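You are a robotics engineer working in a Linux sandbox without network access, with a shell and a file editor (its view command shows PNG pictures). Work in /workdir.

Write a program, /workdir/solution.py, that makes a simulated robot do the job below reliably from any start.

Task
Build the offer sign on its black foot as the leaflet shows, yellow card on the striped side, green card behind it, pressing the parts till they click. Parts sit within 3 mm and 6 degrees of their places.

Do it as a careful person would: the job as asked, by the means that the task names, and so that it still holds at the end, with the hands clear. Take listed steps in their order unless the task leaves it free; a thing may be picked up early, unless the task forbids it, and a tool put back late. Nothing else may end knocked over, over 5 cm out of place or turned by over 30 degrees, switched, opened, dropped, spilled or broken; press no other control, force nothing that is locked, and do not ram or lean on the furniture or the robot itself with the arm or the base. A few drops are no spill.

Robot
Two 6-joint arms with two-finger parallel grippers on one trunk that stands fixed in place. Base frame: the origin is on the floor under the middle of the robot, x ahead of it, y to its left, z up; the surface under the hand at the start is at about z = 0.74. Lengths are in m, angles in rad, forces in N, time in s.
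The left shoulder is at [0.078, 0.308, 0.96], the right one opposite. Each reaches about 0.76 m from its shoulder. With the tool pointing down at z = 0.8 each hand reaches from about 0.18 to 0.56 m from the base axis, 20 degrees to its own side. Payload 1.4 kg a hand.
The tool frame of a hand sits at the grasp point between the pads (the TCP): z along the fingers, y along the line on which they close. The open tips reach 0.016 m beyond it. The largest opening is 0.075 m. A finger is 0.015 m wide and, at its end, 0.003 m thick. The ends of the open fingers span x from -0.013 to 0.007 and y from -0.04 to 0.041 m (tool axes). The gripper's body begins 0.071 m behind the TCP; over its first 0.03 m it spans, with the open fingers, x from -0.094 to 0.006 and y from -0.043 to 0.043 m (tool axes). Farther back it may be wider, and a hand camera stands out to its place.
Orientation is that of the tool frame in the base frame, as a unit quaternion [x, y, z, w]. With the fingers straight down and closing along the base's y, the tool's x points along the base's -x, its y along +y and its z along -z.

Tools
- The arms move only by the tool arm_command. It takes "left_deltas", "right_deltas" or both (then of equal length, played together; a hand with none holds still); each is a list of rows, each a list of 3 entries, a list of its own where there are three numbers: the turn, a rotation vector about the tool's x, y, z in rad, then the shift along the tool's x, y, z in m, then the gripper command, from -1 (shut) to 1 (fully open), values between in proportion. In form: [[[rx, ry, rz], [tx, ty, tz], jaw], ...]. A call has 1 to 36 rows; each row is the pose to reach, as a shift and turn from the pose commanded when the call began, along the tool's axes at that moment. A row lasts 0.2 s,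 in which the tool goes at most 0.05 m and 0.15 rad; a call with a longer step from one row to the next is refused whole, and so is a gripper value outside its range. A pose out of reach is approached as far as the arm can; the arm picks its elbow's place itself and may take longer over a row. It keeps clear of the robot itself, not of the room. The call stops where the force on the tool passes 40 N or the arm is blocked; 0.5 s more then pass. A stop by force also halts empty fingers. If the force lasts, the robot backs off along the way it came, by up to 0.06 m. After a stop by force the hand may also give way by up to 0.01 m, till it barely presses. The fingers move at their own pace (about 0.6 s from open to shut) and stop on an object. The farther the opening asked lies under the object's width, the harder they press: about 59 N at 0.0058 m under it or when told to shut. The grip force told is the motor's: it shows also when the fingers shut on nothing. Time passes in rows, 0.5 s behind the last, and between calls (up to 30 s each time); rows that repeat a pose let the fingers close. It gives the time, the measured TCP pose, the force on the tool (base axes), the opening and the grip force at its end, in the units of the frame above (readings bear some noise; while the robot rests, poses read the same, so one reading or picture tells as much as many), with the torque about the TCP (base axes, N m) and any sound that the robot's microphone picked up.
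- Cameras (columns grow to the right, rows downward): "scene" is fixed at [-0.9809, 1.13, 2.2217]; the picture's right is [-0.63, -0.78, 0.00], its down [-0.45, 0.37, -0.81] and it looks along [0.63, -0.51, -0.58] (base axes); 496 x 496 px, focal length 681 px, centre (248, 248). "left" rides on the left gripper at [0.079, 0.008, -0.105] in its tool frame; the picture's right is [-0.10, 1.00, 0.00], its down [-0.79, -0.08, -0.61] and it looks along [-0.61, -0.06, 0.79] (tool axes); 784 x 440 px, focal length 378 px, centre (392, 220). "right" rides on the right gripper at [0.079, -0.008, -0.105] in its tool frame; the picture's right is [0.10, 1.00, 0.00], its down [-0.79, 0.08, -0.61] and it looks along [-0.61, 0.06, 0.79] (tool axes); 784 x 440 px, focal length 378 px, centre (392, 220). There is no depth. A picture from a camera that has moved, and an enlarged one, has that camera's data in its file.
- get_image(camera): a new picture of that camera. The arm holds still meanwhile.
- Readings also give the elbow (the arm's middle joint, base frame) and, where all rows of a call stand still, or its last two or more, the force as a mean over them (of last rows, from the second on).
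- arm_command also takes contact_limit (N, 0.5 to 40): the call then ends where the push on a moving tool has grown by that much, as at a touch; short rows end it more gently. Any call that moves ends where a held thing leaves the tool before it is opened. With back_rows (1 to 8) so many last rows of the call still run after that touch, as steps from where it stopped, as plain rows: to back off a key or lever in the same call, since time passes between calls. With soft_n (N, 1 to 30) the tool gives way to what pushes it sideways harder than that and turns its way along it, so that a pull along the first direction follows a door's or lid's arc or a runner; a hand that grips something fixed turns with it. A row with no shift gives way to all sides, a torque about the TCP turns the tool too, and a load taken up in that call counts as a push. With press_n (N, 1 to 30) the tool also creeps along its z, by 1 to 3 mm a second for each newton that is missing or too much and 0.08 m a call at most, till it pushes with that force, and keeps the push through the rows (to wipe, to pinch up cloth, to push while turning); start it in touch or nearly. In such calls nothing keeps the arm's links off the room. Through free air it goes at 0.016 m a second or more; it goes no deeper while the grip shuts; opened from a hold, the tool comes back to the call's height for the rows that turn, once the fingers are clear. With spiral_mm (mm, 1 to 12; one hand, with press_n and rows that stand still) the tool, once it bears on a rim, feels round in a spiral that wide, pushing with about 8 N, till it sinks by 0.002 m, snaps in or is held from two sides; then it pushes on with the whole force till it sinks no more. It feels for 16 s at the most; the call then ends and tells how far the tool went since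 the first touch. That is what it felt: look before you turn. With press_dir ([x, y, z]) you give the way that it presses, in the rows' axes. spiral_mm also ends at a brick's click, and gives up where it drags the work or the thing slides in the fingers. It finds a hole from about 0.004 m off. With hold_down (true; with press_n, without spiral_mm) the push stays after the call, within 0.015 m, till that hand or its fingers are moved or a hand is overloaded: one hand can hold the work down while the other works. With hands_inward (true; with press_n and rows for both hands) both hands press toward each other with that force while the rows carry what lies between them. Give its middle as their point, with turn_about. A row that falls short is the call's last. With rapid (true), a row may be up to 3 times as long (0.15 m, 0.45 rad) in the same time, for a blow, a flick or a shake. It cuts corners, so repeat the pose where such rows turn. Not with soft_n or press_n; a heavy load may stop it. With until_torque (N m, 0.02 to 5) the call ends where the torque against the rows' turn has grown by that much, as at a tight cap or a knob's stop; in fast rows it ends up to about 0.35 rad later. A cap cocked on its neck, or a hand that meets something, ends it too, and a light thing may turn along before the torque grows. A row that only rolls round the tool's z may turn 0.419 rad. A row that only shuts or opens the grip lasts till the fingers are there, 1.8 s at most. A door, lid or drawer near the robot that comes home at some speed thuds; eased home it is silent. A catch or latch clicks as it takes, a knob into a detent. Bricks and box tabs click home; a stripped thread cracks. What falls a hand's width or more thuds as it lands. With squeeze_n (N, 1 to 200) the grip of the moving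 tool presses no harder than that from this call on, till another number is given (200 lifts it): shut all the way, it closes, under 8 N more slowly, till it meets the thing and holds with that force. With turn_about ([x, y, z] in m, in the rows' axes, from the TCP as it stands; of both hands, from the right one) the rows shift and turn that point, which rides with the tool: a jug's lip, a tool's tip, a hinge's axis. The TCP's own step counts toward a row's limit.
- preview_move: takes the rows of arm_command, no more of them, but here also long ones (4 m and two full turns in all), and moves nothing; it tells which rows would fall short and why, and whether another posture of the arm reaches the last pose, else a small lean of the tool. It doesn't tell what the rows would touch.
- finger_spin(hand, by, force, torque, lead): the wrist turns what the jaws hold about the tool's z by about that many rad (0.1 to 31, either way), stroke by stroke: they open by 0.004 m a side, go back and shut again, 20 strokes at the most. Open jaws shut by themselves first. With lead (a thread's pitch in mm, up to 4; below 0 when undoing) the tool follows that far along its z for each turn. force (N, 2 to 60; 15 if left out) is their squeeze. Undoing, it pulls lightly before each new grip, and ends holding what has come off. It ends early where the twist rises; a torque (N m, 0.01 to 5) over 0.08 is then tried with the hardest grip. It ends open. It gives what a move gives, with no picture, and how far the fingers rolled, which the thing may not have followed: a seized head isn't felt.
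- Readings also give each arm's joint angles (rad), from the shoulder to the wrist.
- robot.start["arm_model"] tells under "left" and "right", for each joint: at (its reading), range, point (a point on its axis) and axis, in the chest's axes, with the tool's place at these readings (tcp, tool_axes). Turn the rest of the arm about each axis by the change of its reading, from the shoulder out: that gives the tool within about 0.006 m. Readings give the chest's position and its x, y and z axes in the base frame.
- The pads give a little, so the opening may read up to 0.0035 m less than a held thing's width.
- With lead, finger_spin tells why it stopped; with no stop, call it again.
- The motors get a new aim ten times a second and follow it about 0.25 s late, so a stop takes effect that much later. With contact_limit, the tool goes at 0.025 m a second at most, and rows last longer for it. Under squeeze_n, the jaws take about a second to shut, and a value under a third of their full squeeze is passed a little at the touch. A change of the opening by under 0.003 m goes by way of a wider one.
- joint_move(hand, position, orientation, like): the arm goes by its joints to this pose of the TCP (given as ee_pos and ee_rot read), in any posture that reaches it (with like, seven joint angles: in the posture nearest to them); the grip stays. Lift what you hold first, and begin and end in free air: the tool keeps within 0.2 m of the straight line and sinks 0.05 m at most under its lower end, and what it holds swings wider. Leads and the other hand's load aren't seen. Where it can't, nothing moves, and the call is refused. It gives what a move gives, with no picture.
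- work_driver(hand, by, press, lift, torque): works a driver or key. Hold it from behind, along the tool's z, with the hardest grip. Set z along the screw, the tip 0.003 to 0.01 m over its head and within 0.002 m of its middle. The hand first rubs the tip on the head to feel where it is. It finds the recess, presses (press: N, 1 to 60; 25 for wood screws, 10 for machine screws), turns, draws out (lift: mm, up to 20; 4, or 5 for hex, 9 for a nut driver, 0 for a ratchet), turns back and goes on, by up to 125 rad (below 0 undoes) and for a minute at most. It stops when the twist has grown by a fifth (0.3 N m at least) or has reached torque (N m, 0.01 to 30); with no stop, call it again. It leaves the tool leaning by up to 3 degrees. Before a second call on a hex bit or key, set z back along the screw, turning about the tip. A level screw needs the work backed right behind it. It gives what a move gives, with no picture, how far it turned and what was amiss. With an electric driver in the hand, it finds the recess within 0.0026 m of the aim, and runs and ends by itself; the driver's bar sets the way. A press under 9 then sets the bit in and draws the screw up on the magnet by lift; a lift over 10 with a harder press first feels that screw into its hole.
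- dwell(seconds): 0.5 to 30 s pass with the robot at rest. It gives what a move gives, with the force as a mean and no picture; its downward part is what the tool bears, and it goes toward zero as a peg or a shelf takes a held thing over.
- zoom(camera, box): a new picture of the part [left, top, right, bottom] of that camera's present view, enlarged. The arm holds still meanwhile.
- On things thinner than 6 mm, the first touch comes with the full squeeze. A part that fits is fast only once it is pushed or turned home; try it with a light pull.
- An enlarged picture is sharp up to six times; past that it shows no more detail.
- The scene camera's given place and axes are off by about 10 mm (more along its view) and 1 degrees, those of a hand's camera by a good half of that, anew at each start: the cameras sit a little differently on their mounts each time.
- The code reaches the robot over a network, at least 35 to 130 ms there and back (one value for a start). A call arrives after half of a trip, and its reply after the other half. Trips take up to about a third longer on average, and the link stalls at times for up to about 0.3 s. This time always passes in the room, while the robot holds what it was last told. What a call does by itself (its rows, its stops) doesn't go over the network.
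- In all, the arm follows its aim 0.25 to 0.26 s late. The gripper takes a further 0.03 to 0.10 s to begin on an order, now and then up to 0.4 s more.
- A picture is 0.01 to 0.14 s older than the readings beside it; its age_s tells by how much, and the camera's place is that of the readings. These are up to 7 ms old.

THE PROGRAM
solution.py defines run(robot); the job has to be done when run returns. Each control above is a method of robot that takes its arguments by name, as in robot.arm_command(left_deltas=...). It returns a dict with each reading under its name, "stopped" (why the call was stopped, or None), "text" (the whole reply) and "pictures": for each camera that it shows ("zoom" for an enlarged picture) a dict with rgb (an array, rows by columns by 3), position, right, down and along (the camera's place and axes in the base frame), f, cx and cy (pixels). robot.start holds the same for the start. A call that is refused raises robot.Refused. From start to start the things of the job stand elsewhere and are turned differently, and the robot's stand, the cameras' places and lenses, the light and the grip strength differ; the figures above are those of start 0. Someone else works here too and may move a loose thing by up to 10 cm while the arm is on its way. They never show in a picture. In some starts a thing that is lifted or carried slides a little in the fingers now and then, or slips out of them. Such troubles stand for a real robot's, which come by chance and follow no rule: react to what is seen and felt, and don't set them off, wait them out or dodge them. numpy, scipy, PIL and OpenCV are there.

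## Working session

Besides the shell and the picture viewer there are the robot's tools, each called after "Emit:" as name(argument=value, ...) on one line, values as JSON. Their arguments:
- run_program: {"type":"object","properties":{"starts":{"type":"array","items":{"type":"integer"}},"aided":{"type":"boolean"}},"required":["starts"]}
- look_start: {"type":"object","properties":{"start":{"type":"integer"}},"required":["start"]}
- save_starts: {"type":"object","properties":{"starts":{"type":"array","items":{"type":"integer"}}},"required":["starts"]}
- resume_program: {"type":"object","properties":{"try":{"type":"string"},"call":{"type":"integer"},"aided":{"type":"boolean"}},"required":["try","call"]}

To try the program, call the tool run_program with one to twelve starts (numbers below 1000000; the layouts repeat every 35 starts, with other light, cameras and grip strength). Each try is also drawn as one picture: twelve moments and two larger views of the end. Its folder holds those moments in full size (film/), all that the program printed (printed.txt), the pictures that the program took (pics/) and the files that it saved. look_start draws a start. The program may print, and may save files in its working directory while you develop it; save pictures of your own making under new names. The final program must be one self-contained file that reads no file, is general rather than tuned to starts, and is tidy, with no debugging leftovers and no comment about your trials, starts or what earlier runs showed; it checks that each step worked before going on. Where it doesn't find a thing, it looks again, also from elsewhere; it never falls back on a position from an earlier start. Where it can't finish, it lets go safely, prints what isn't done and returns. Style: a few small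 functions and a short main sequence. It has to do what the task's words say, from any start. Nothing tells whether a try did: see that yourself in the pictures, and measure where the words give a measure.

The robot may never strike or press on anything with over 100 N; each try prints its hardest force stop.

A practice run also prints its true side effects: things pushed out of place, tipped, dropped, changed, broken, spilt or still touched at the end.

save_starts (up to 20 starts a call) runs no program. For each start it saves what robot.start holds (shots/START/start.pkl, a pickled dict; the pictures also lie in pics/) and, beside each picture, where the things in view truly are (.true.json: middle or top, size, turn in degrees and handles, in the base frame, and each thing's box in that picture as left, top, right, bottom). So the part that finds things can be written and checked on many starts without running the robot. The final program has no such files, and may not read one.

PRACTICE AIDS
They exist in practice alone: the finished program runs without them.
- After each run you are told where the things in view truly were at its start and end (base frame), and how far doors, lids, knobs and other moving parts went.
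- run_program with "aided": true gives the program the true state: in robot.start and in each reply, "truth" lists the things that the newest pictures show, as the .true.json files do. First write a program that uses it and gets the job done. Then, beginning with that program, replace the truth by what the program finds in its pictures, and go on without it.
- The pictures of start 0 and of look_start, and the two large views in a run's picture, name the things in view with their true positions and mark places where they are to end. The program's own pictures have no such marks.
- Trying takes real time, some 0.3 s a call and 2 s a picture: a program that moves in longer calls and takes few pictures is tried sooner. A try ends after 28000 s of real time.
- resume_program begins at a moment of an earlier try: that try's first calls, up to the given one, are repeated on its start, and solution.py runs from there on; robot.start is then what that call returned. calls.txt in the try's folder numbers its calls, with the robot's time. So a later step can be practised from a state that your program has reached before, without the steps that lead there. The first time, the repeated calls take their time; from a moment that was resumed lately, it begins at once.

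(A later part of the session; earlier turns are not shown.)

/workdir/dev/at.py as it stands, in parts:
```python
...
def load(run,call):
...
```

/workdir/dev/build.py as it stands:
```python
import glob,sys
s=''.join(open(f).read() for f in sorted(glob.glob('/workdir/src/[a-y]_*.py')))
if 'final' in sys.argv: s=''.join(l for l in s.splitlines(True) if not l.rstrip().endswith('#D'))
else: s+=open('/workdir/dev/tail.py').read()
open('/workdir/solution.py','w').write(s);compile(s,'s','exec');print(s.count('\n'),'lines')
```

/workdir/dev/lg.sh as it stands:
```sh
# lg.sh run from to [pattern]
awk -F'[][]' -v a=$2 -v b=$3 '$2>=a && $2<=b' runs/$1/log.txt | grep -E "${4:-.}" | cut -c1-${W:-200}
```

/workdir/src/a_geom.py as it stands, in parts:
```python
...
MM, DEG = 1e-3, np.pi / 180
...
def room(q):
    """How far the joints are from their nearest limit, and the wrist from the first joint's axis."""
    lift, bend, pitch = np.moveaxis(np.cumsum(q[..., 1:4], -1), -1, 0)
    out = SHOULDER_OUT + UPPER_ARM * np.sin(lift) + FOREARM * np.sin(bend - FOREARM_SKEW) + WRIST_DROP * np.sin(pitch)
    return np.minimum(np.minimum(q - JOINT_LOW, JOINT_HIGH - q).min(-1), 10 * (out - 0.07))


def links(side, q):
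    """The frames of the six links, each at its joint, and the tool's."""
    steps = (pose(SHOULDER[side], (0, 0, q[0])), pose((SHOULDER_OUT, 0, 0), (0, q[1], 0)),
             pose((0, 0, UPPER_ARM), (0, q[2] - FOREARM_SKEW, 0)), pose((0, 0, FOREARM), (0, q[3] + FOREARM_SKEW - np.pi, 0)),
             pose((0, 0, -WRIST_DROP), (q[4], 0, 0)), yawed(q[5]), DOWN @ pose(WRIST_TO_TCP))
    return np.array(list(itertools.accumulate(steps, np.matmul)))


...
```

Emit:
run_program(starts=[74,77,83,91,94,96,99,100,101,102,103,120])

```text
start 74: the program ran to its end; ended at 676 s after 371 calls; force stops 0; side effects: none; picture: runs/054_start74/film.png
truly, at the start (base frame, m): sign foot middle [0.411, 0.039, 0.757], turned 87.0 degrees; pointer arrow middle [0.247, 0.187, 0.751], turned -45.0 degrees; green offer card middle [0.333, 0.227, 0.782], turned -90.0 degrees; yellow offer card middle [0.378, 0.227, 0.782], turned -90.0 degrees; sign stem middle [0.351, -0.082, 0.784], turned -122.0 degrees; card frame middle [0.442, 0.227, 0.817], turned -90.0 degrees; top rail middle [0.361, -0.178, 0.75], turned 124.0 degrees; sale star middle [0.301, 0.081, 0.771], turned -52.0 degrees; parts block middle [0.392, 0.227, 0.758], turned -90.0 degrees; number two block middle [0.51, -0.294, 0.756], turned -85.0 degrees; offer sign leaflet middle [0.597, 0.057, 0.873], turned -93.0 degrees; number nine block middle [0.51, -0.357, 0.756], turned -94.0 degrees; number three block middle [0.582, -0.294, 0.756], turned -91.0 degrees; number six block middle [0.582, -0.357, 0.756], turned -94.0 degrees; number seven block middle [0.51, -0.42, 0.756], turned -99.0 degrees
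truly, at the end (base frame, m): sign foot middle [0.411, 0.039, 0.757], turned 87.0 degrees; green offer card middle [0.408, 0.039, 0.892], turned -93.0 degrees; card frame middle [0.411, 0.039, 0.884], turned -94.0 degrees; top rail middle [0.411, 0.039, 0.94], turned 86.0 degrees; sale star middle [0.411, 0.039, 0.973], turned -94.0 degrees; number seven block middle [0.51, -0.42, 0.756], turned -99.0 degrees; parts block middle [0.391, 0.225, 0.758], turned -90.0 degrees; number nine block middle [0.51, -0.357, 0.756], turned -94.0 degrees; number two block middle [0.51, -0.294, 0.756], turned -85.0 degrees; number one block middle [0.582, -0.42, 0.756], turned -83.0 degrees; number six block middle [0.582, -0.357, 0.756], turned -94.0 degrees
The sign is built.

start 77: the program ran to its end; ended at 684 s after 312 calls; force stops 0; side effects: none; picture: runs/054_start77/film.png
truly, at the start (base frame, m): sign foot middle [0.435, -0.054, 0.757], turned -88.0 degrees; pointer arrow middle [0.273, 0.034, 0.751], turned -127.0 degrees; green offer card middle [0.42, 0.118, 0.782], turned -100.0 degrees; yellow offer card middle [0.465, 0.111, 0.782], turned -100.0 degrees; sign stem middle [0.361, -0.061, 0.784], turned -68.0 degrees; card frame middle [0.527, 0.1, 0.817], turned -100.0 degrees; top rail middle [0.43, -0.201, 0.75], turned 122.0 degrees; sale star middle [0.323, 0.178, 0.771], turned -168.0 degrees; parts block middle [0.478, 0.108, 0.758], turned -100.0 degrees; number two block middle [0.51, -0.394, 0.756], turned -85.0 degrees; number three block middle [0.582, -0.394, 0.756], turned -91.0 degrees; number nine block middle [0.51, -0.457, 0.756], turned -94.0 degrees; offer sign leaflet middle [0.707, -0.036, 0.873],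 turned -82.0 degrees; number six block middle [0.582, -0.457, 0.756], turned -94.0 degrees; number eight block middle [0.654, -0.394, 0.756], turned -91.0 degrees; number seven block middle [0.51, -0.52, 0.756], turned -99.0 degrees
truly, at the end (base frame, m): sign foot middle [0.435, -0.054, 0.757], turned -88.0 degrees; pointer arrow middle [0.436, -0.08, 0.785], turned -87.0 degrees; green offer card middle [0.439, -0.054, 0.892], turned -88.0 degrees; yellow offer card middle [0.502, 0.075, 0.773], turned -100.0 degrees; sign stem middle [0.435, -0.054, 0.8], turned -88.0 degrees; card frame middle [0.435, -0.054, 0.884], turned -87.0 degrees; top rail middle [0.43, -0.201, 0.75], turned 122.0 degrees; sale star middle [0.323, 0.178, 0.771], turned -168.0 degrees; number nine block middle [0.51, -0.457, 0.756], turned -94.0 degrees; number two block middle [0.51, -0.394, 0.756], turned -85.0 degrees; number seven block middle [0.51, -0.52, 0.756], turned -99.0 degrees; number six block middle [0.582, -0.457, 0.756], turned -94.0 degrees; number three block middle [0.582, -0.394, 0.756], turned -91.0 degrees; number one block middle [0.582, -0.52, 0.756], turned -83.0 degrees
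Not set: yellow card, rail, star (the yellow card is not where it was).

start 83: the program ran to its end; ended at 1270 s after 463 calls; force stops 0; side effects: none; picture: runs/054_start83/film.png
truly, at the start (base frame, m): sign foot middle [0.366, -0.158, 0.757], turned -166.0 degrees; pointer arrow middle [0.255, 0.003, 0.751], turned 14.0 degrees; green offer card middle [0.42, -0.009, 0.782], turned -93.0 degrees; yellow offer card middle [0.465, -0.011, 0.782], turned -93.0 degrees; sign stem middle [0.341, -0.265, 0.784], turned -109.0 degrees; card frame middle [0.529, -0.015, 0.817], turned -93.0 degrees; top rail middle [0.48, -0.301, 0.75], turned 161.0 degrees; sale star middle [0.235, -0.207, 0.771], turned -113.0 degrees; number two block middle [0.51, -0.494, 0.756], turned -85.0 degrees; number nine block middle [0.51, -0.557, 0.756], turned -94.0 degrees; number three block middle [0.582, -0.494, 0.756], turned -91.0 degrees; number six block middle [0.582, -0.557, 0.756], turned -94.0 degrees; number seven block middle [0.51, -0.62, 0.756], turned -99.0 degrees; number eight block middle [0.654, -0.494, 0.756], turned -91.0 degrees; parts block middle [0.479, -0.012, 0.758], turned -93.0 degrees; number one block middle [0.582, -0.62, 0.756], turned -83.0 degrees
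truly, at the end (base frame, m): sign foot middle [0.32, -0.108, 0.757], turned 135.0 degrees; pointer arrow middle [0.301, -0.088, 0.785], turned 135.0 degrees; green offer card middle [0.317, -0.11, 0.892], turned -45.0 degrees; yellow offer card middle [0.363, 0.024, 0.756], turned -93.0 degrees; sign stem middle [0.32, -0.108, 0.8], turned -135.0 degrees; card frame middle [0.32, -0.108, 0.884], turned 135.0 degrees; top rail middle [0.48, -0.301, 0.75], turned 161.0 degrees; sale star middle [0.235, -0.207, 0.771], turned -113.0 degrees; number two block middle [0.51, -0.494, 0.756], turned -85.0 degrees; number nine block middle [0.51, -0.557, 0.756], turned -94.0 degrees; number seven block middle [0.51, -0.62, 0.756], turned -99.0 degrees; number three block middle [0.582, -0.494, 0.756], turned -91.0 degrees; number six block middle [0.582, -0.557, 0.756], turned -94.0 degrees
Not set: yellow card, rail, star (the fingers missed the yellow card).

start 91: the program ran to its end; ended at 639 s after 383 calls; force stops 0; side effects: sg card green on the floor; picture: runs/054_start91/film.png
truly, at the start (base frame, m): sign foot middle [0.553, 0.035, 0.757], turned -114.0 degrees; pointer arrow middle [0.281, 0.258, 0.751], turned 52.0 degrees; green offer card middle [0.481, 0.226, 0.782], turned -90.0 degrees; yellow offer card middle [0.526, 0.225, 0.782], turned -90.0 degrees; sign stem middle [0.396, 0.013, 0.784], turned -66.0 degrees; card frame middle [0.59, 0.225, 0.817], turned -90.0 degrees; top rail middle [0.41, -0.172, 0.75], turned 26.0 degrees; sale star middle [0.394, 0.098, 0.771], turned 27.0 degrees; parts block middle [0.54, 0.225, 0.758], turned -90.0 degrees; number two block middle [0.56, -0.294, 0.756], turned -85.0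 degrees
truly, at the end (base frame, m): sign foot middle [0.304, -0.048, 0.757], turned -90.0 degrees; pointer arrow middle [0.304, -0.074, 0.785], turned -90.0 degrees; green offer card middle [0.245, 0.457, 0.001], turned -34.0 degrees; yellow offer card middle [0.523, 0.225, 0.782], turned -90.0 degrees; sign stem middle [0.304, -0.048, 0.8], turned 0.0 degrees; card frame middle [0.304, -0.048, 0.884], turned -91.0 degrees; top rail middle [0.41, -0.172, 0.75], turned 26.0 degrees; sale star middle [0.394, 0.098, 0.771], turned 27.0 degrees; number seven block middle [0.56, -0.42, 0.756], turned -99.0 degrees; number nine block middle [0.56, -0.357, 0.756], turned -94.0 degrees; number two block middle [0.56, -0.294, 0.756], turned -85.0 degrees
Not set: green card, yellow card, rail, star (could not find the green card).

start 94: the program ran to its end; ended at 713 s after 339 calls; force stops 0; side effects: none; picture: runs/054_start94/film.png
truly, at the start (base frame, m): sign foot middle [0.5, -0.088, 0.757], turned -58.0 degrees; pointer arrow middle [0.363, 0.064, 0.751], turned 33.0 degrees; green offer card middle [0.463, 0.078, 0.782], turned -93.0 degrees; yellow offer card middle [0.508, 0.076, 0.782], turned -93.0 degrees; sign stem middle [0.487, -0.193, 0.784], turned -61.0 degrees; card frame middle [0.572, 0.073, 0.817], turned -93.0 degrees; top rail middle [0.326, -0.234, 0.75], turned -83.0 degrees; sale star middle [0.377, -0.116, 0.771], turned -148.0 degrees; number two block middle [0.61, -0.444, 0.756], turned -85.0 degrees
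truly, at the end (base frame, m): sign foot middle [0.5, -0.091, 0.757], turned 0.0 degrees; pointer arrow middle [0.526, -0.093, 0.785], turned -4.0 degrees; green offer card middle [0.569, -0.043, 0.751], turned -171.0 degrees; yellow offer card middle [0.508, 0.076, 0.782], turned -93.0 degrees; sign stem middle [0.5, -0.091, 0.8], turned 0.0 degrees; card frame middle [0.5, -0.091, 0.884], turned -180.0 degrees; top rail middle [0.326, -0.234, 0.75], turned -83.0 degrees; sale star middle [0.377, -0.116, 0.771], turned -148.0 degrees
Not set: green card, yellow card, rail, star (no way to take hold of the green card).

start 96: the program ran to its end; ended at 1168 s after 583 calls; force stops 0; side effects: none; picture: runs/054_start96/film.png
truly, at the start (base frame, m): sign foot middle [0.538, -0.185, 0.757], turned -149.0 degrees; pointer arrow middle [0.368, -0.036, 0.751], turned 81.0 degrees; green offer card middle [0.479, 0.026, 0.782], turned -92.0 degrees; yellow offer card middle [0.524, 0.024, 0.782], turned -92.0 degrees; sign stem middle [0.473, -0.276, 0.784], turned -85.0 degrees; card frame middle [0.588, 0.021, 0.817], turned -92.0 degrees; top rail middle [0.384, -0.256, 0.75], turned 101.0 degrees; sale star middle [0.3, -0.248, 0.771], turned 109.0 degrees; parts block middle [0.538, 0.023, 0.758], turned -92.0 degrees; number two block middle [0.56, -0.494, 0.756], turned -85.0 degrees; number nine block middle [0.56, -0.557, 0.756], turned -94.0 degrees; number three block middle [0.632, -0.494, 0.756], turned -91.0 degrees
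truly, at the end (base frame, m): sign foot middle [0.538, -0.185, 0.757], turned -149.0 degrees; pointer arrow middle [0.514, -0.199, 0.785], turned -150.0 degrees; green offer card middle [0.539, -0.19, 0.892], turned -150.0 degrees; yellow offer card middle [0.536, -0.182, 0.892], turned -150.0 degrees; sign stem middle [0.538, -0.185, 0.8], turned -61.0 degrees; card frame middle [0.538, -0.185, 0.884], turned -150.0 degrees; top rail middle [0.538, -0.185, 0.94], turned 29.0 degrees; sale star middle [0.538, -0.185, 0.973], turned -151.0 degrees; number two block middle [0.56, -0.494, 0.756], turned -85.0 degrees; number nine block middle [0.56, -0.557, 0.756], turned -94.0 degrees
The sign is built.

start 99: the program ran to its end; ended at 791 s after 356 calls; force stops 0; side effects: none; picture: runs/054_start99/film.png
truly, at the start (base frame, m): sign foot middle [0.487, -0.157, 0.757], turned 2.0 degrees; pointer arrow middle [0.276, 0.042, 0.751], turned -112.0 degrees; green offer card middle [0.399, 0.06, 0.782], turned -101.0 degrees; yellow offer card middle [0.443, 0.052, 0.782], turned -101.0 degrees; sign stem middle [0.343, -0.132, 0.784], turned -117.0 degrees; card frame middle [0.505, 0.04, 0.817], turned -101.0 degrees; top rail middle [0.373, -0.282, 0.75], turned 82.0 degrees; sale star middle [0.465, -0.076, 0.771], turned -173.0 degrees; number two block middle [0.51, -0.444, 0.756], turned -85.0 degrees; number nine block middle [0.51, -0.507, 0.756], turned -94.0 degrees; number three block middle [0.582, -0.444, 0.756], turned -91.0 degrees; parts block middle [0.456, 0.049, 0.758], turned -101.0 degrees; number seven block middle [0.51, -0.57, 0.756], turned -99.0 degrees; number six block middle [0.582, -0.507, 0.756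], turned -94.0 degrees
truly, at the end (base frame, m): sign foot middle [0.487, -0.157, 0.757], turned 2.0 degrees; pointer arrow middle [0.513, -0.156, 0.785], turned 2.0 degrees; green offer card middle [0.363, 0.075, 0.757], turned -101.0 degrees; yellow offer card middle [0.441, 0.052, 0.782], turned -101.0 degrees; sign stem middle [0.487, -0.157, 0.8], turned -178.0 degrees; card frame middle [0.487, -0.157, 0.884], turned -178.0 degrees; top rail middle [0.373, -0.282, 0.75], turned 82.0 degrees; sale star middle [0.465, -0.076, 0.771], turned -173.0 degrees; number two block middle [0.51, -0.444, 0.756], turned -85.0 degrees; number nine block middle [0.51, -0.507, 0.756], turned -94.0 degrees; number seven block middle [0.51, -0.57, 0.756], turned -99.0 degrees; number three block middle [0.582, -0.444, 0.756], turned -91.0 degrees; number six block middle [0.582, -0.507, 0.756], turned -94.0 degrees
Not set: green card, yellow card, rail, star (the green card is not where it was).

start 100: the program ran to its end; ended at 788 s after 372 calls; force stops 0; side effects: none; picture: runs/054_start100/film.png
truly, at the start (base frame, m): sign foot middle [0.384, -0.142, 0.757], turned 69.0 degrees; pointer arrow middle [0.242, 0.053, 0.751], turned -134.0 degrees; green offer card middle [0.385, 0.014, 0.782], turned -85.0 degrees; yellow offer card middle [0.43, 0.018, 0.782], turned -85.0 degrees; sign stem middle [0.388, -0.247, 0.784], turned -97.0 degrees; card frame middle [0.493, 0.023, 0.817], turned -85.0 degrees; top rail middle [0.281, -0.155, 0.75], turned 82.0 degrees; sale star middle [0.402, -0.314, 0.771], turned 10.0 degrees; offer sign leaflet middle [0.641, -0.202, 0.873], turned -90.0 degrees; parts block middle [0.443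, 0.019, 0.758], turned -85.0 degrees; number two block middle [0.51, -0.494, 0.756], turned -85.0 degrees
truly, at the end (base frame, m): sign foot middle [0.399, -0.152, 0.757], turned -2.0 degrees; pointer arrow middle [0.426, -0.152, 0.785], turned -1.0 degrees; green offer card middle [0.4, -0.148, 0.892], turned 178.0 degrees; yellow offer card middle [0.442, -0.057, 0.76], turned -152.0 degrees; sign stem middle [0.399, -0.152, 0.8], turned -92.0 degrees; card frame middle [0.399, -0.152, 0.884], turned -2.0 degrees; top rail middle [0.281, -0.155, 0.75], turned 82.0 degrees; sale star middle [0.402, -0.314, 0.771], turned 10.0 degrees; number two block middle [0.51, -0.494, 0.756], turned -85.0 degrees; number nine block middle [0.51, -0.557, 0.756], turned -94.0 degrees; number seven block middle [0.51, -0.62, 0.756], turned -99.0 degrees; number three block middle [0.582, -0.494, 0.756], turned -91.0 degrees
Not set: yellow card, rail, star (no way to take hold of the yellow card).

start 101: the program ran to its end; ended at 1073 s after 448 calls; force stops 0; side effects: none; picture: runs/054_start101/film.png
truly, at the start (base frame, m): sign foot middle [0.437, -0.109, 0.757], turned -91.0 degrees; pointer arrow middle [0.313, 0.024, 0.751], turned -1.0 degrees; green offer card middle [0.414, 0.038, 0.782], turned -72.0 degrees; yellow offer card middle [0.457, 0.052, 0.782], turned -72.0 degrees; sign stem middle [0.332, -0.117, 0.784], turned -75.0 degrees; card frame middle [0.517, 0.072, 0.817], turned -72.0 degrees; top rail middle [0.289, -0.205, 0.75], turned 137.0 degrees; sale star middle [0.32, 0.101, 0.771], turned 133.0 degrees; number two block middle [0.51, -0.444, 0.756], turned -85.0 degrees; number nine block middle [0.51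, -0.507, 0.756], turned -94.0 degrees; number three block middle [0.582, -0.444, 0.756], turned -91.0 degrees; parts block middle [0.47, 0.057, 0.758], turned -72.0 degrees; number seven block middle [0.51, -0.57, 0.756], turned -99.0 degrees; number six block middle [0.582, -0.507, 0.756], turned -94.0 degrees
truly, at the end (base frame, m): sign foot middle [0.437, -0.109, 0.757], turned -91.0 degrees; pointer arrow middle [0.436, -0.136, 0.785], turned -91.0 degrees; green offer card middle [0.441, -0.109, 0.892], turned -91.0 degrees; yellow offer card middle [0.379, 0.011, 0.755], turned -71.0 degrees; sign stem middle [0.437, -0.109, 0.8], turned -91.0 degrees; card frame middle [0.437, -0.109, 0.884], turned -91.0 degrees; top rail middle [0.289, -0.205, 0.75], turned 137.0 degrees; sale star middle [0.32, 0.101, 0.771], turned 133.0 degrees; number two block middle [0.51, -0.444, 0.756], turned -85.0 degrees; number nine block middle [0.51, -0.507, 0.756], turned -94.0 degrees; number seven block middle [0.51, -0.57, 0.756], turned -99.0 degrees; number three block middle [0.582, -0.444, 0.756], turned -91.0 degrees; number six block middle [0.582, -0.507, 0.756], turned -94.0 degrees
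Not set: yellow card, rail, star (the fingers missed the yellow card).

start 102: the program ran to its end; ended at 696 s after 384 calls; force stops 0; side effects: none; picture: runs/054_start102/film.png
truly, at the start (base frame, m): sign foot middle [0.479, -0.196, 0.757], turned 62.0 degrees; pointer arrow middle [0.358, 0.114, 0.751], turned 172.0 degrees; green offer card middle [0.38, -0.03, 0.782], turned -82.0 degrees; yellow offer card middle [0.425, -0.023, 0.782], turned -82.0 degrees; sign stem middle [0.389, -0.148, 0.784], turned -122.0 degrees; card frame middle [0.488, -0.014, 0.817], turned -82.0 degrees; top rail middle [0.295, -0.243, 0.75], turned -169.0 degrees; sale star middle [0.246, -0.14, 0.771], turned 14.0 degrees; number two block middle [0.51, -0.444, 0.756], turned -85.0 degrees; number nine block middle [0.51, -0.507, 0.756], turned -94.0 degrees; number three block middle [0.582, -0.444, 0.756], turned -91.0 degrees; number seven block middle [0.51, -0.57, 0.756], turned -99.0 degrees; parts block middle [0.438, -0.021, 0.758], turned -82.0 degrees; number six block middle [0.582, -0.507, 0.756], turned -94.0 degrees; number eight block middle [0.654, -0.444, 0.756], turned -91.0 degrees; number one block middle [0.582, -0.57, 0.756], turned -83.0 degrees
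truly, at the end (base frame, m): sign foot middle [0.475, -0.283, 0.757], turned 120.0 degrees; pointer arrow middle [0.462, -0.261, 0.785], turned 120.0 degrees; green offer card middle [0.472, -0.286, 0.892], turned 120.0 degrees; yellow offer card middle [0.479, -0.282, 0.892], turned -60.0 degrees; sign stem middle [0.475, -0.283, 0.8], turned 120.0 degrees; card frame middle [0.475, -0.283, 0.884], turned 120.0 degrees; top rail middle [0.475, -0.283, 0.94], turned 120.0 degrees; sale star middle [0.475, -0.283, 0.973], turned 120.0 degrees; number two block middle [0.51, -0.444, 0.756], turned -85.0 degrees; number nine block middle [0.51, -0.507, 0.756], turned -94.0 degrees; number seven block middle [0.51, -0.57, 0.756], turned -99.0 degrees; number three block middle [0.582, -0.444, 0.756], turned -91.0 degrees; number six block middle [0.582, -0.507, 0.756], turned -94.0 degrees; number one block middle [0.582, -0.57, 0.756], turned -83.0 degrees
The sign is built.

start 103: the program ran to its end; ended at 882 s after 464 calls; force stops 0; side effects: none; picture: runs/054_start103/film.png
truly, at the start (base frame, m): sign foot middle [0.385, 0.059, 0.757], turned -120.0 degrees; pointer arrow middle [0.316, -0.129, 0.751], turned 174.0 degrees; green offer card middle [0.308, 0.219, 0.782], turned -91.0 degrees; yellow offer card middle [0.353, 0.218, 0.782], turned -91.0 degrees; sign stem middle [0.43, -0.048, 0.784], turned -76.0 degrees; card frame middle [0.416, 0.217, 0.817], turned -91.0 degrees; top rail middle [0.2, 0.09, 0.75], turned 75.0 degrees; sale star middle [0.23, -0.17, 0.771], turned -82.0 degrees; parts block middle [0.366, 0.218, 0.758], turned -91.0 degrees; number two block middle [0.46, -0.294, 0.756], turned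 -85.0 degrees; offer sign leaflet middle [0.622, 0.067, 0.873], turned -85.0 degrees; number three block middle [0.532, -0.294, 0.756], turned -91.0 degrees; number nine block middle [0.46, -0.357, 0.756], turned -94.0 degrees; number six block middle [0.532, -0.357, 0.756], turned -94.0 degrees; number eight block middle [0.604, -0.294, 0.756], turned -91.0 degrees; number seven block middle [0.46, -0.42, 0.756], turned -99.0 degrees
truly, at the end (base frame, m): sign foot middle [0.387, 0.026, 0.757], turned -136.0 degrees; pointer arrow middle [0.369, 0.007, 0.785], turned -135.0 degrees; green offer card middle [0.39, 0.022, 0.892], turned 44.0 degrees; yellow offer card middle [0.384, 0.029, 0.892], turned -136.0 degrees; sign stem middle [0.387, 0.026, 0.8], turned -45.0 degrees; card frame middle [0.387, 0.026, 0.884], turned 44.0 degrees; top rail middle [0.387, 0.026, 0.94], turned 44.0 degrees; sale star middle [0.387, 0.026, 0.973], turned -136.0 degrees; number seven block middle [0.46, -0.42, 0.756], turned -99.0 degrees; number nine block middle [0.46, -0.357, 0.756], turned -94.0 degrees; parts block middle [0.366, 0.217, 0.758], turned -91.0 degrees; number two block middle [0.46, -0.294, 0.756], turned -85.0 degrees; number one block middle [0.532, -0.42, 0.756], turned -83.0 degrees; number six block middle [0.532, -0.357, 0.756], turned -94.0 degrees; number three block middle [0.532, -0.294, 0.756], turned -91.0 degrees
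The sign is built.

start 120: the program ran to its end; ended at 873 s after 484 calls; force stops 0; side effects: none; picture: runs/054_start120/film.png
truly, at the start (base frame, m): sign foot middle [0.461, 0.058, 0.757], turned 25.0 degrees; pointer arrow middle [0.305, 0.054, 0.751], turned -75.0 degrees; green offer card middle [0.36, 0.224, 0.782], turned -92.0 degrees; yellow offer card middle [0.405, 0.223, 0.782], turned -92.0 degrees; sign stem middle [0.377, -0.042, 0.784], turned -117.0 degrees; card frame middle [0.469, 0.221, 0.817], turned -92.0 degrees; top rail middle [0.343, -0.151, 0.75], turned 120.0 degrees; sale star middle [0.517, -0.087, 0.771], turned -79.0 degrees; number seven block middle [0.56, -0.42, 0.756], turned -99.0 degrees; parts block middle [0.419, 0.222, 0.758], turned -92.0 degrees; number nine block middle [0.56, -0.357, 0.756], turned -94.0 degrees; number one block middle [0.632, -0.42, 0.756], turned -83.0 degrees; number six block middle [0.632, -0.357, 0.756], turned -94.0 degrees; number three block middle [0.632, -0.294, 0.756], turned -91.0 degrees
truly, at the end (base frame, m): sign foot middle [0.461, 0.058, 0.757], turned 25.0 degrees; pointer arrow middle [0.485, 0.07, 0.785], turned 25.0 degrees; green offer card middle [0.459, 0.062, 0.892], turned -155.0 degrees; yellow offer card middle [0.462, 0.054, 0.892], turned -155.0 degrees; sign stem middle [0.461, 0.058, 0.8], turned -65.0 degrees; card frame middle [0.461, 0.058, 0.884], turned 25.0 degrees; top rail middle [0.386, -0.085, 0.75], turned 136.0 degrees; sale star middle [0.517, -0.087, 0.771], turned -79.0 degrees; parts block middle [0.418, 0.221, 0.758], turned -91.0 degrees; number seven block middle [0.56, -0.42, 0.756], turned -99.0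 degrees; number nine block middle [0.56, -0.357, 0.756], turned -94.0 degrees; number two block middle [0.56, -0.294, 0.756], turned -85.0 degrees
Not set: rail, star (the left arm is up against something).
```

```bash
cd /workdir && grep -E "STEP|NOTE|TROUBLE|SET|TEXT" runs/054_start120/log.txt | cut -c1-150 | tail -32
```

```text
[16] STEP stem 1.2 left [0.    0.    0.056] 20
[44] TEXT None ['heard: snap']
[50] SET stem 1
[50] STEP arrow 2.5 left [0.   0.   0.02] 25
[64] TEXT stopped in row 12 (left hand): the held thing left the tool; the commanded pose is now the measured one ['heard: thud', 'stopped in row 12 (
[66] TROUBLE arrow the left arm was stopped: stopped in row 12 (left hand): the held thing left the tool; the commanded pose is now the measured one
[77] STEP arrow 4.4 left [0.038 0.008 0.011] -127
[89] NOTE meeting 4.1 [0.281 0.158 1.023]
[91] STEP arrow 0.4 right [0.   0.   0.02] 45
[158] SET arrow 1
[158] STEP frame 4.4 left [0.006 0.    0.029] 25
[185] TEXT None ['heard: snap']
[191] SET frame 2
[191] STEP green card 2.5 right [0.    0.    0.078] 45
[209] NOTE drop green card [0.34  0.194 0.836]
[211] TROUBLE green card dropped
[223] NOTE drag 13.3 ('left', [[0.368, 0.192, 0.781], [0.343, 0.095, 0.781]], array([ 0.,  0., -1.]))
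[241] STEP green card 11.7 left [-0.053  0.     0.005] 110
[259] NOTE meeting 8.6 [0.401 0.04  1.146]
[262] STEP green card 0.4 right [0.    0.    0.078] 45
[308] SET green card 2
[308] STEP yellow card 5.2 right [0.    0.    0.078] 55
[351] SET yellow card 2
[351] STEP rail 1.6 left [0.    0.    0.018] 30
[377] TROUBLE rail the left arm is up against something
[393] TROUBLE rail the left arm is up against something
[409] TROUBLE rail the left arm is up against something
[425] TROUBLE rail the left arm is up against something
[441] TROUBLE rail the left arm is up against something
[457] TROUBLE rail the left arm is up against something
[473] TROUBLE rail the left arm is up against something
[476] TEXT None ['left hand out of reach, approached as far as the arm can: row 9 (row 9: joint 4 at its end (1 is at the shoulder); short by 0.005 m 
```

View /workdir/runs/054_start120/film.png

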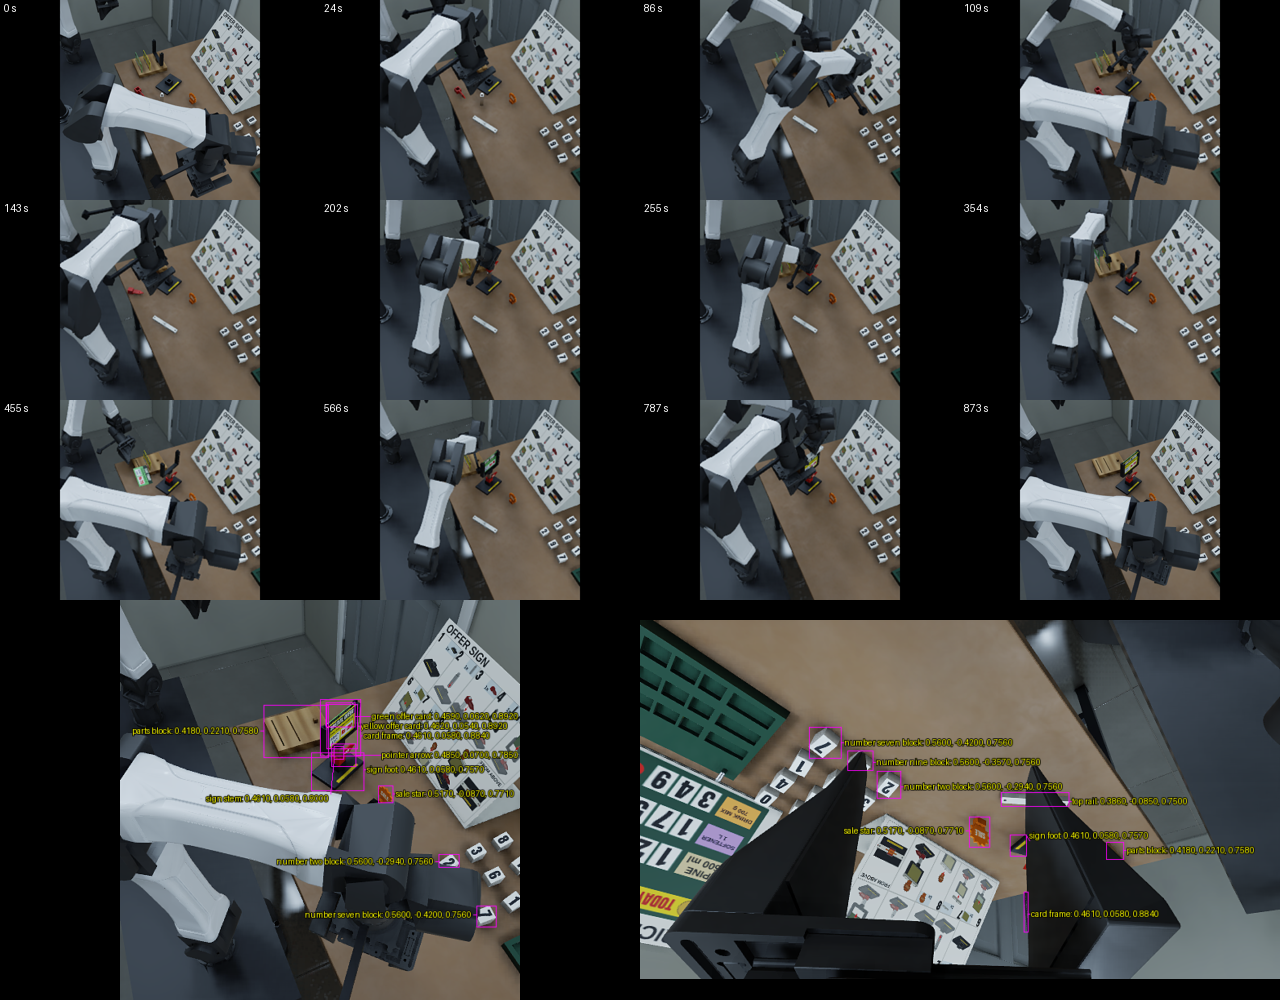

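```bash
cd /workdir && W=140 sh dev/lg.sh 054_start120 360 394 | grep -vE "hue|patch|close|fit . f3" | head -50; python3 - <<'EOF'
import pickle,numpy as np
np.set_printoptions(precision=3,suppress=True,linewidth=200)
s,c=pickle.load(open('/workdir/runs/054_start120/calls.pkl','rb'))
for k in range(364,378):
    n,a,r=c[k]
    if n=='arm_command':print(k+1,list(a),len(list(a.values())[0]),np.array(r['left_ee_pos']),r['left_contact_force'],r['left_joint angles'])
EOF
```

```text
[360]     fit l f690 rail q0.75 sh0.78 n330 su6 e1.43
[361]     settle [-3.66 -2.22 -0.86] 1.2
[362]     settle [-3.7  -2.43 -0.45] 1.07
[363]     settle [-1.72 -1.06 -0.3 ] 0.48
[364]     settle [-0.62 -0.42 -0.15] 0.49
[365]     fit l f588 rail q0.76 sh1.00 n272 su10 e1.44
[365]     settle [-2.27 -1.54 -0.56] 0.69
[366]     settle [-1.25 -0.95 -0.55] 0.29
[367]     settle [-0.06 -0.31 -0.49] 0.38
[368] gripped rail 0.0167
[371]     fit l f588 rail q0.77 sh0.89 n244 su3 e1.40
[371]     fit r f2260 rail q0.72 sh0.65 n274 su2 e1.73
[371]   path left 0.0005 3 True
[373]   path right 0.0005 1 True
[373]   path right 0.0005 1 True
[376]     fit r f1115 stem q0.77 sh0.16 n28 su1 e1.32
[376]     fit l f587 frame q0.52 sh0.26 n174 su13 e1.04
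[376]     fit r f1115 frame q0.63 sh0.70 n505 su2 e1.32
[376]     fit l f587 rail q0.70 sh0.89 n244 su1 e1.04
[376]     fit r f1115 rail q0.62 sh0.82 n225 su3 e1.32
[376]   off rail [-2.94 -6.97 11.71  2.05  0.89 -0.91] [0.43 0.61 0.28 0.37 0.17 0.24]
[377]     settle [ 1.98 -6.76 -6.9 ] 1.87
[377] TROUBLE rail the left arm is up against something
[380]     fit l f588 rail q0.71 sh0.85 n295 su0 e0.89
[380]     fit r f2099 rail q0.65 sh0.81 n434 su1 e1.32
[380]   path right 0.0005 3 True
[384]     fit r f1327 foot q0.71 sh0.86 n432 su0 e1.60
[384]   path left 0.0005 1 True
[386]   path right 0.0005 1 True
[387]   path left 0.0005 1 True
[388]   path left 0.0005 3 True
[389]   path right 0.0005 1 True
[389]   path right 0.0005 1 True
[392]     fit r f1115 stem q0.69 sh0.20 n35 su2 e1.33
[392]     fit l f587 frame q0.60 sh0.24 n168 su3 e1.06
[392]     fit r f1115 frame q0.63 sh0.72 n512 su1 e1.33
[392]     fit l f587 rail q0.71 sh0.85 n295 su1 e1.06
[392]     fit r f1115 rail q0.64 sh0.81 n224 su1 e1.33
[392]   off rail [-5.85 -7.27 12.5   1.86  0.9  -0.99] [0.31 0.27 0.22 0.34 0.18 0.2 ]
[393]     settle [ 0.98 -6.08 -7.14] 1.96
[393] TROUBLE rail the left arm is up against something
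366 ['left_deltas'] 1 [ 0.336 -0.165  0.768] [-0.1, -0.9, 3.0] [1.028, 0.906, 0.0, 1.445, 0.206, 1.564, 0.045]
367 ['left_deltas'] 1 [ 0.337 -0.164  0.768] [-1.1, -1.5, -0.1] [1.026, 0.906, 0.0, 1.445, 0.204, 1.56, 0.044]
368 ['left_deltas'] 4 [ 0.338 -0.164  0.768] [-1.1, -0.3, 1.4] [1.026, 0.906, 0.0, 1.45, 0.195, 1.569, 0.047]
369 ['left_deltas'] 5 [ 0.334 -0.163  0.785] [0.5, -0.1, -0.1] [1.031, 0.883, 0.0, 1.401, 0.302, 1.566, 0.044]
372 ['left_deltas'] 25 [0.464 0.043 0.964] [1.6, -1.4, 0.6] [0.651, 0.653, 0.0, 1.038, 1.169, 2.04, 1.082]
373 ['right_deltas'] 4 [0.464 0.043 0.964] [1.7, -0.8, 0.6] [0.651, 0.651, 0.0, 1.04, 1.169, 2.04, 1.082]
374 ['right_deltas'] 13 [0.464 0.043 0.964] [1.3, -0.9, -0.2] [0.651, 0.651, 0.0, 1.04, 1.169, 2.04, 1.082]
377 ['left_deltas'] 3 [0.465 0.043 0.96 ] [-0.3, 0.0, 0.5] [0.649, 0.642, 0.0, 1.073, 1.134, 2.04, 1.08]
378 ['left_deltas'] 4 [0.466 0.035 0.975] [-2.1, 0.8, -0.7] [0.663, 0.714, 0.0, 0.892, 1.269, 2.046, 1.079]
```

```bash
cd /workdir && python3 dev/build.py && cat > /tmp/t5.py <<'EOF'
import sys,time;sys.path.insert(0,'/workdir/dev')
from at import *
G,rig=load('054_start120',377);globals().update({k:v for k,v in G.items() if k not in('run','call','name')});world=w=rig.world
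s='left';print(rig.aim[s],w.joints[s],(rig.aim[s]-w.joints[s])/DEG,room(rig.aim[s]),links(s,rig.aim[s])[3][:3,3]-links(s,w.joints[s])[3][:3,3],links(s,rig.aim[s])[-1][:3,3]-links(s,w.joints[s])[-1][:3,3],sep='\n')
EOF
python3 /tmp/t5.py; grep -h "settle" runs/054_start120/log.txt | head -40 | awk '{printf "%s | ", $0}' | sed -E 's/ +/ /g; s/settle//g' | cut -c1-1200; tail -8 runs/054_start120/log.txt | cut -c1-260; cat runs/054_start120/printed.txt | head -3
```

```text
1971 lines
[-0.634  0.583  1.143  1.096  0.467  1.084]
[-0.65   0.642  1.073  1.135  0.47   1.079]
[ 0.924 -3.372  4.031 -2.242 -0.148  0.296]
0.43902856021469816
[-0.006  0.013  0.006]
[-0.001  0.01   0.007]
[21]  [ 0.2 -0.58 1.08] 0.4 | [23]  [ 1.28 -1.3 2.74] 0.33 | [24]  [-1.56 0.75 -1.31] 0.47 | [25]  [ 0.46 0.06 -0.59] 0.37 | [26]  [ 2.16 -0.66 -1.26] 0.67 | [27]  [ 0.89 -0.47 -0.05] 0.28 | [28]  [ 0.62 -0.57 -0.24] 0.28 | [37]  [-0.89 0.34 2.04] 0.18 | [55]  [ 0.97 -0.73 2.31] 0.43 | [57]  [ 0.45 -0.27 1.06] 0.41 | [58]  [ 0.6 -0.38 1.3 ] 0.51 | [59]  [-0.66 0.29 -0.05] 0.16 | [81]  [ 0.42 -1.13 2.92] 0.45 | [83]  [ 0.29 -1.23 3.14] 0.39 | [84]  [-0.29 -0.77 0.36] 0.41 | [85]  [0.55 0.01 0.09] 0.3 | [95]  [-0.11 -1.17 -1.04] 0.31 | [97]  [-1.23 -1.54 -1.65] 0.33 | [98]  [0.14 0.24 1.06] 0.18 | [99]  [0.54 0.02 1.09] 0.2 | [112]  [1.73 0.02 2.01] 0.3 | [113]  [-1.5 -1.29 -1.73] 0.37 | [114]  [-0.61 0.91 -0.75] 0.46 | [163]  [ 0.17 -0.61 0.32] 0.17 | [165]  [ 0.65 -0.54 0.89] 0.23 | [166]  [-0.24 -0. 0.21] 0.32 | [167]  [-0.43 -0.11 0.46] 0.27 | [177]  [-3.06 0.38 -0.54] 0.4 | [178]  [-0.08 1.26 -0.36] 0.22 | [196]  [0.06 0.2 3.13] 0.36 | [198]  [0.55 0.68 4.03] 0.28 | [199]  [-0.55 -1.57 -3.75] 0.37 | [200]  [ 0.51 -0.02 0.01] 0.2 | [201]  [1.44 0.1 0.18] 0.56 | [202]  [1.11 0.82 0.76] 0.43 | [203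]  [-1.2 -0.95 -2.21] 0.38 | [204]  [-0.4 -0.16 -0.71] 0.17 | [227]  [ 0.49 -0.99 1.5
[472]   off rail [-4.57 -8.32 11.6   1.6   0.76 -0.97] [0.32 0.26 0.22 0.34 0.18 0.19]
[473]     settle [ 1.78 -6.92 -7.3 ] 1.78
[473] TROUBLE rail the left arm is up against something
[474]   path right 0.0005 1 True
[476] TEXT None ['left hand out of reach, approached as far as the arm can: row 9 (row 9: joint 4 at its end (1 is at the shoulder); short by 0.005 m and 0.0 rad)']
[478]   path left 0.0005 3 True
[483]   path left 0.0005 3 True
[484] cpu 174
Not set: rail, star (the left arm is up against something).
```

```bash
cd /workdir && cat > dev/aimgap.py <<'EOF'
"""aimgap.py run side: commanded minus read pose, from the recorded calls alone"""
import sys,pickle,numpy as np
from scipy.spatial.transform import Rotation as Ro
np.set_printoptions(precision=1,suppress=True,linewidth=200)
def P(p,R):
    T=np.eye(4);T[:3,:3]=R.as_matrix();T[:3,3]=p;return T
def gaps(run,side):
    s,c=pickle.load(open(f'/workdir/runs/{run}/calls.pkl','rb'))
    rd=lambda r:P(r[side+'_ee_pos'],Ro.from_quat(r[side+'_ee_rot']))
    A=rd(s)
    for k,(n,a,r) in enumerate(c):
        if n=='joint_move' and a['hand']==side:A=P(a['position'],Ro.from_quat(a['orientation']))
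        elif n=='arm_command' and side+'_deltas' in a:
            t,x,_=a[side+'_deltas'][-1];A=A@P(x,Ro.from_rotvec(t))
        else:continue
        T=rd(r);yield k+1,n,len(a.get(side+'_deltas',[])),T[:3,3],(A[:3,3]-T[:3,3])*1e3,Ro.from_matrix(A[:3,:3]@T[:3,:3].T).as_rotvec(degrees=True),r
if __name__=='__main__':
    for k,n,m,p,d,w,r in gaps(*sys.argv[1:3]):
        if m>7 or m==0:print(k,n[:5],m,(p*100).round().astype(int),d,w,r['stopped'] or '')
EOF
python3 dev/aimgap.py 054_start120 left | cut -c1-90 | head -70
```

```text
9 arm_c 13 [ 27  14 104] [ 0.8 -1.2  2.7] [-0.2 -0.2  0. ] 
19 arm_c 11 [38 -5 86] [ 0.6 -0.6 -2.5] [ 0.3 -0.3 -0.2] 
33 arm_c 13 [46  5 85] [ 1.2  0.3 -1.5] [ 0.1 -0.2  0.1] 
38 arm_c 8 [46  5 84] [ 0.5 -0.1 -2. ] [0.1 0.1 0.1] 
41 arm_c 15 [46  5 83] [-0.1  0.8 -3.3] [-0.   0.2  0.3] 
44 arm_c 10 [46  5 82] [-10.7   6.9 -16.4] [ 1.5  2.9 -0.1] 
53 arm_c 21 [29  7 82] [-0.8 -0.4 -2.7] [ 0.   0.4 -0.4] 
64 arm_c 25 [34  6 92] [122.  -13.6 -37.1] [-1.7 -5.5 67.5] stopped in row 12 (left hand):
65 joint 0 [34  6 92] [-0.1 -0.1  0.1] [-0.1  0.1 -0.1] 
72 arm_c 8 [ 27  14 104] [2.3 1.2 1.6] [-0.2 -0.2  0.4] 
76 arm_c 13 [ 25  44 103] [-1.2 -2.7  1.1] [-0.3 -0.1  0.1] 
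79 arm_c 19 [30  5 82] [-0.4  0.2 -2.4] [0.5 0.  0.1] 
90 arm_c 16 [ 31  17 106] [-0.2  0.2  0. ] [-0.4 -0.2 -0. ] 
106 arm_c 15 [ 25  44 103] [-0.5  0.8  0.6] [ 0.   0.3 -0.1] 
109 arm_c 13 [44 18 94] [ 2.1  2.3 -1.1] [-0.2  0.1 -0. ] 
161 arm_c 10 [47 21 85] [ 1.  -0.  -1.2] [ 0.1  0.4 -0. ] 
172 arm_c 26 [46  5 89] [ 2.3 -0.1 -0.7] [ 0.2 -0.2  0. ] 
179 arm_c 9 [47  5 88] [ 0.6 -1.7  1.1] [-0.2 -0.4 -0.1] 
180 arm_c 11 [47  5 88] [-0.4 -0.6 -1.3] [-0.  -0.3 -0.1] 
183 arm_c 15 [47  5 87] [ 0.5 -1.1 -0.4] [-0.1 -0.3 -0.1] 
185 arm_c 11 [47  5 86] [-12.    5.4 -18. ] [ 1.7  3.3 -0.2] 
192 arm_c 23 [ 25  44 103] [-1.  -0.7  1.1] [-0.2 -0.2  0.1] 
218 arm_c 13 [ 27  14 104] [ 2.6 -1.2 -0.6] [ 0.3 -0.2  0.1] 
222 arm_c 13 [ 25  44 103] [-1.1 -0.1 -0.4] [-0.5 -0.1 -0.2] 
225 arm_c 19 [37 19 81] [ 0.3  1.1 -1.9] [0.2 0.2 0. ] 
228 arm_c 26 [33 10 77] [-0.5 -2.4  0.3] [-0.7  0.4 -0.1] 
235 arm_c 19 [ 25  44 103] [0.1 0.8 1.3] [ 0.1 -0.4  0.1] 
240 arm_c 13 [ 27  14 104] [ 2.4  0.6 -0.4] [ 0.1 -0.4  0.2] 
244 arm_c 16 [30 24 81] [-0.8  1.9 -2. ] [-1.7 -1.4  1.2] 
260 arm_c 36 [ 36   8 115] [-5.6  8.9  3.6] [-1.3 -1.2  0.9] 
281 arm_c 24 [ 26  43 104] [-10.3   6.7  -7. ] [-1.1 -0.8  1.1] 
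284 arm_c 11 [ 40  21 103] [-4.1  7.4 -0.5] [-1.4 -0.8  1. ] 
309 arm_c 11 [ 26  43 104] [-8.7  6.  -7.1] [-0.9 -0.8  1. ] 
329 arm_c 13 [ 41  16 102] [-5.   7.6  0.9] [-1.3 -0.5  0.7] 
354 arm_c 20 [ 33 -17  82] [5.  4.1 4.4] [-1.  -0.9  1. ] 
372 arm_c 25 [46  4 96] [-0.5  8.8  9.6] [-1.5 -1.4  1.2] 
385 arm_c 10 [ 28  13 104] [-5.6  7.9  0.8] [-1.6 -0.8  0.8] 
388 arm_c 13 [ 26  43 103] [-9.   5.9 -4.8] [-1.4 -0.8  1.1] 
389 arm_c 28 [46  4 96] [1.4 8.4 9. ] [-1.2 -1.7  1.1] 
401 arm_c 10 [ 27  13 104] [-4.7  7.2  4.3] [-1.2 -0.9  0.7] 
404 arm_c 13 [ 26  44 104] [-9.   3.7 -5.7] [-1.7 -1.1  0.9] 
405 arm_c 28 [46  4 97] [-0.2  7.9  7.9] [-1.3 -1.3  1.1] 
417 arm_c 10 [ 27  13 104] [-4.9  7.5  1.6] [-1.4 -0.8  0.6] 
420 arm_c 13 [ 26  44 103] [-9.3  4.4 -4. ] [-1.1 -0.8  0.9] 
421 arm_c 28 [46  4 96] [-0.7  8.  10.2] [-1.6 -1.7  1. ] 
433 arm_c 10 [ 27  14 104] [-4.8  4.9 -1.3] [-1.2 -0.8  0.7] 
436 arm_c 13 [ 26  43 104] [-8.5  6.5 -5.7] [-1.3 -1.1  0.7] 
437 arm_c 28 [46  4 96] [-0.8  8.2 10.5] [-1.3 -1.4  1.2] 
449 arm_c 10 [ 28  13 104] [-5.9  6.6  2.6] [-1.2 -0.8  0.8] 
452 arm_c 13 [ 26  44 104] [-9.6  4.3 -5.4] [-1.1 -1.   1.3] 
453 arm_c 28 [46  4 96] [-1.   8.6  9.7] [-1.2 -1.6  0.9] 
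465 arm_c 10 [ 27  13 104] [-2.5  6.4  0.8] [-1.2 -0.9  0.8] 
468 arm_c 13 [ 26  44 103] [-10.9   5.   -3. ] [-1.4 -0.9  1. ] 
469 arm_c 28 [46  4 96] [-0.6  8.4  9.9] [-1.1 -1.4  1. ] 
476 arm_c 15 [ 48   2 101] [-12.8  18.    7.8] [1.3 1.9 1.1] 
477 joint 0 [ 48   1 101] [-5.9  4.3 -0.9] [ 1.   1.1 -0.2] 
479 arm_c 21 [ 38 -10  79] [-1.5 -0.1 -2.9] [-0.1  0.1 -0.2] 
484 arm_c 31 [ 25  44 103] [0.8 0.6 0.1] [-0.2 -0.4  0.2] 
```

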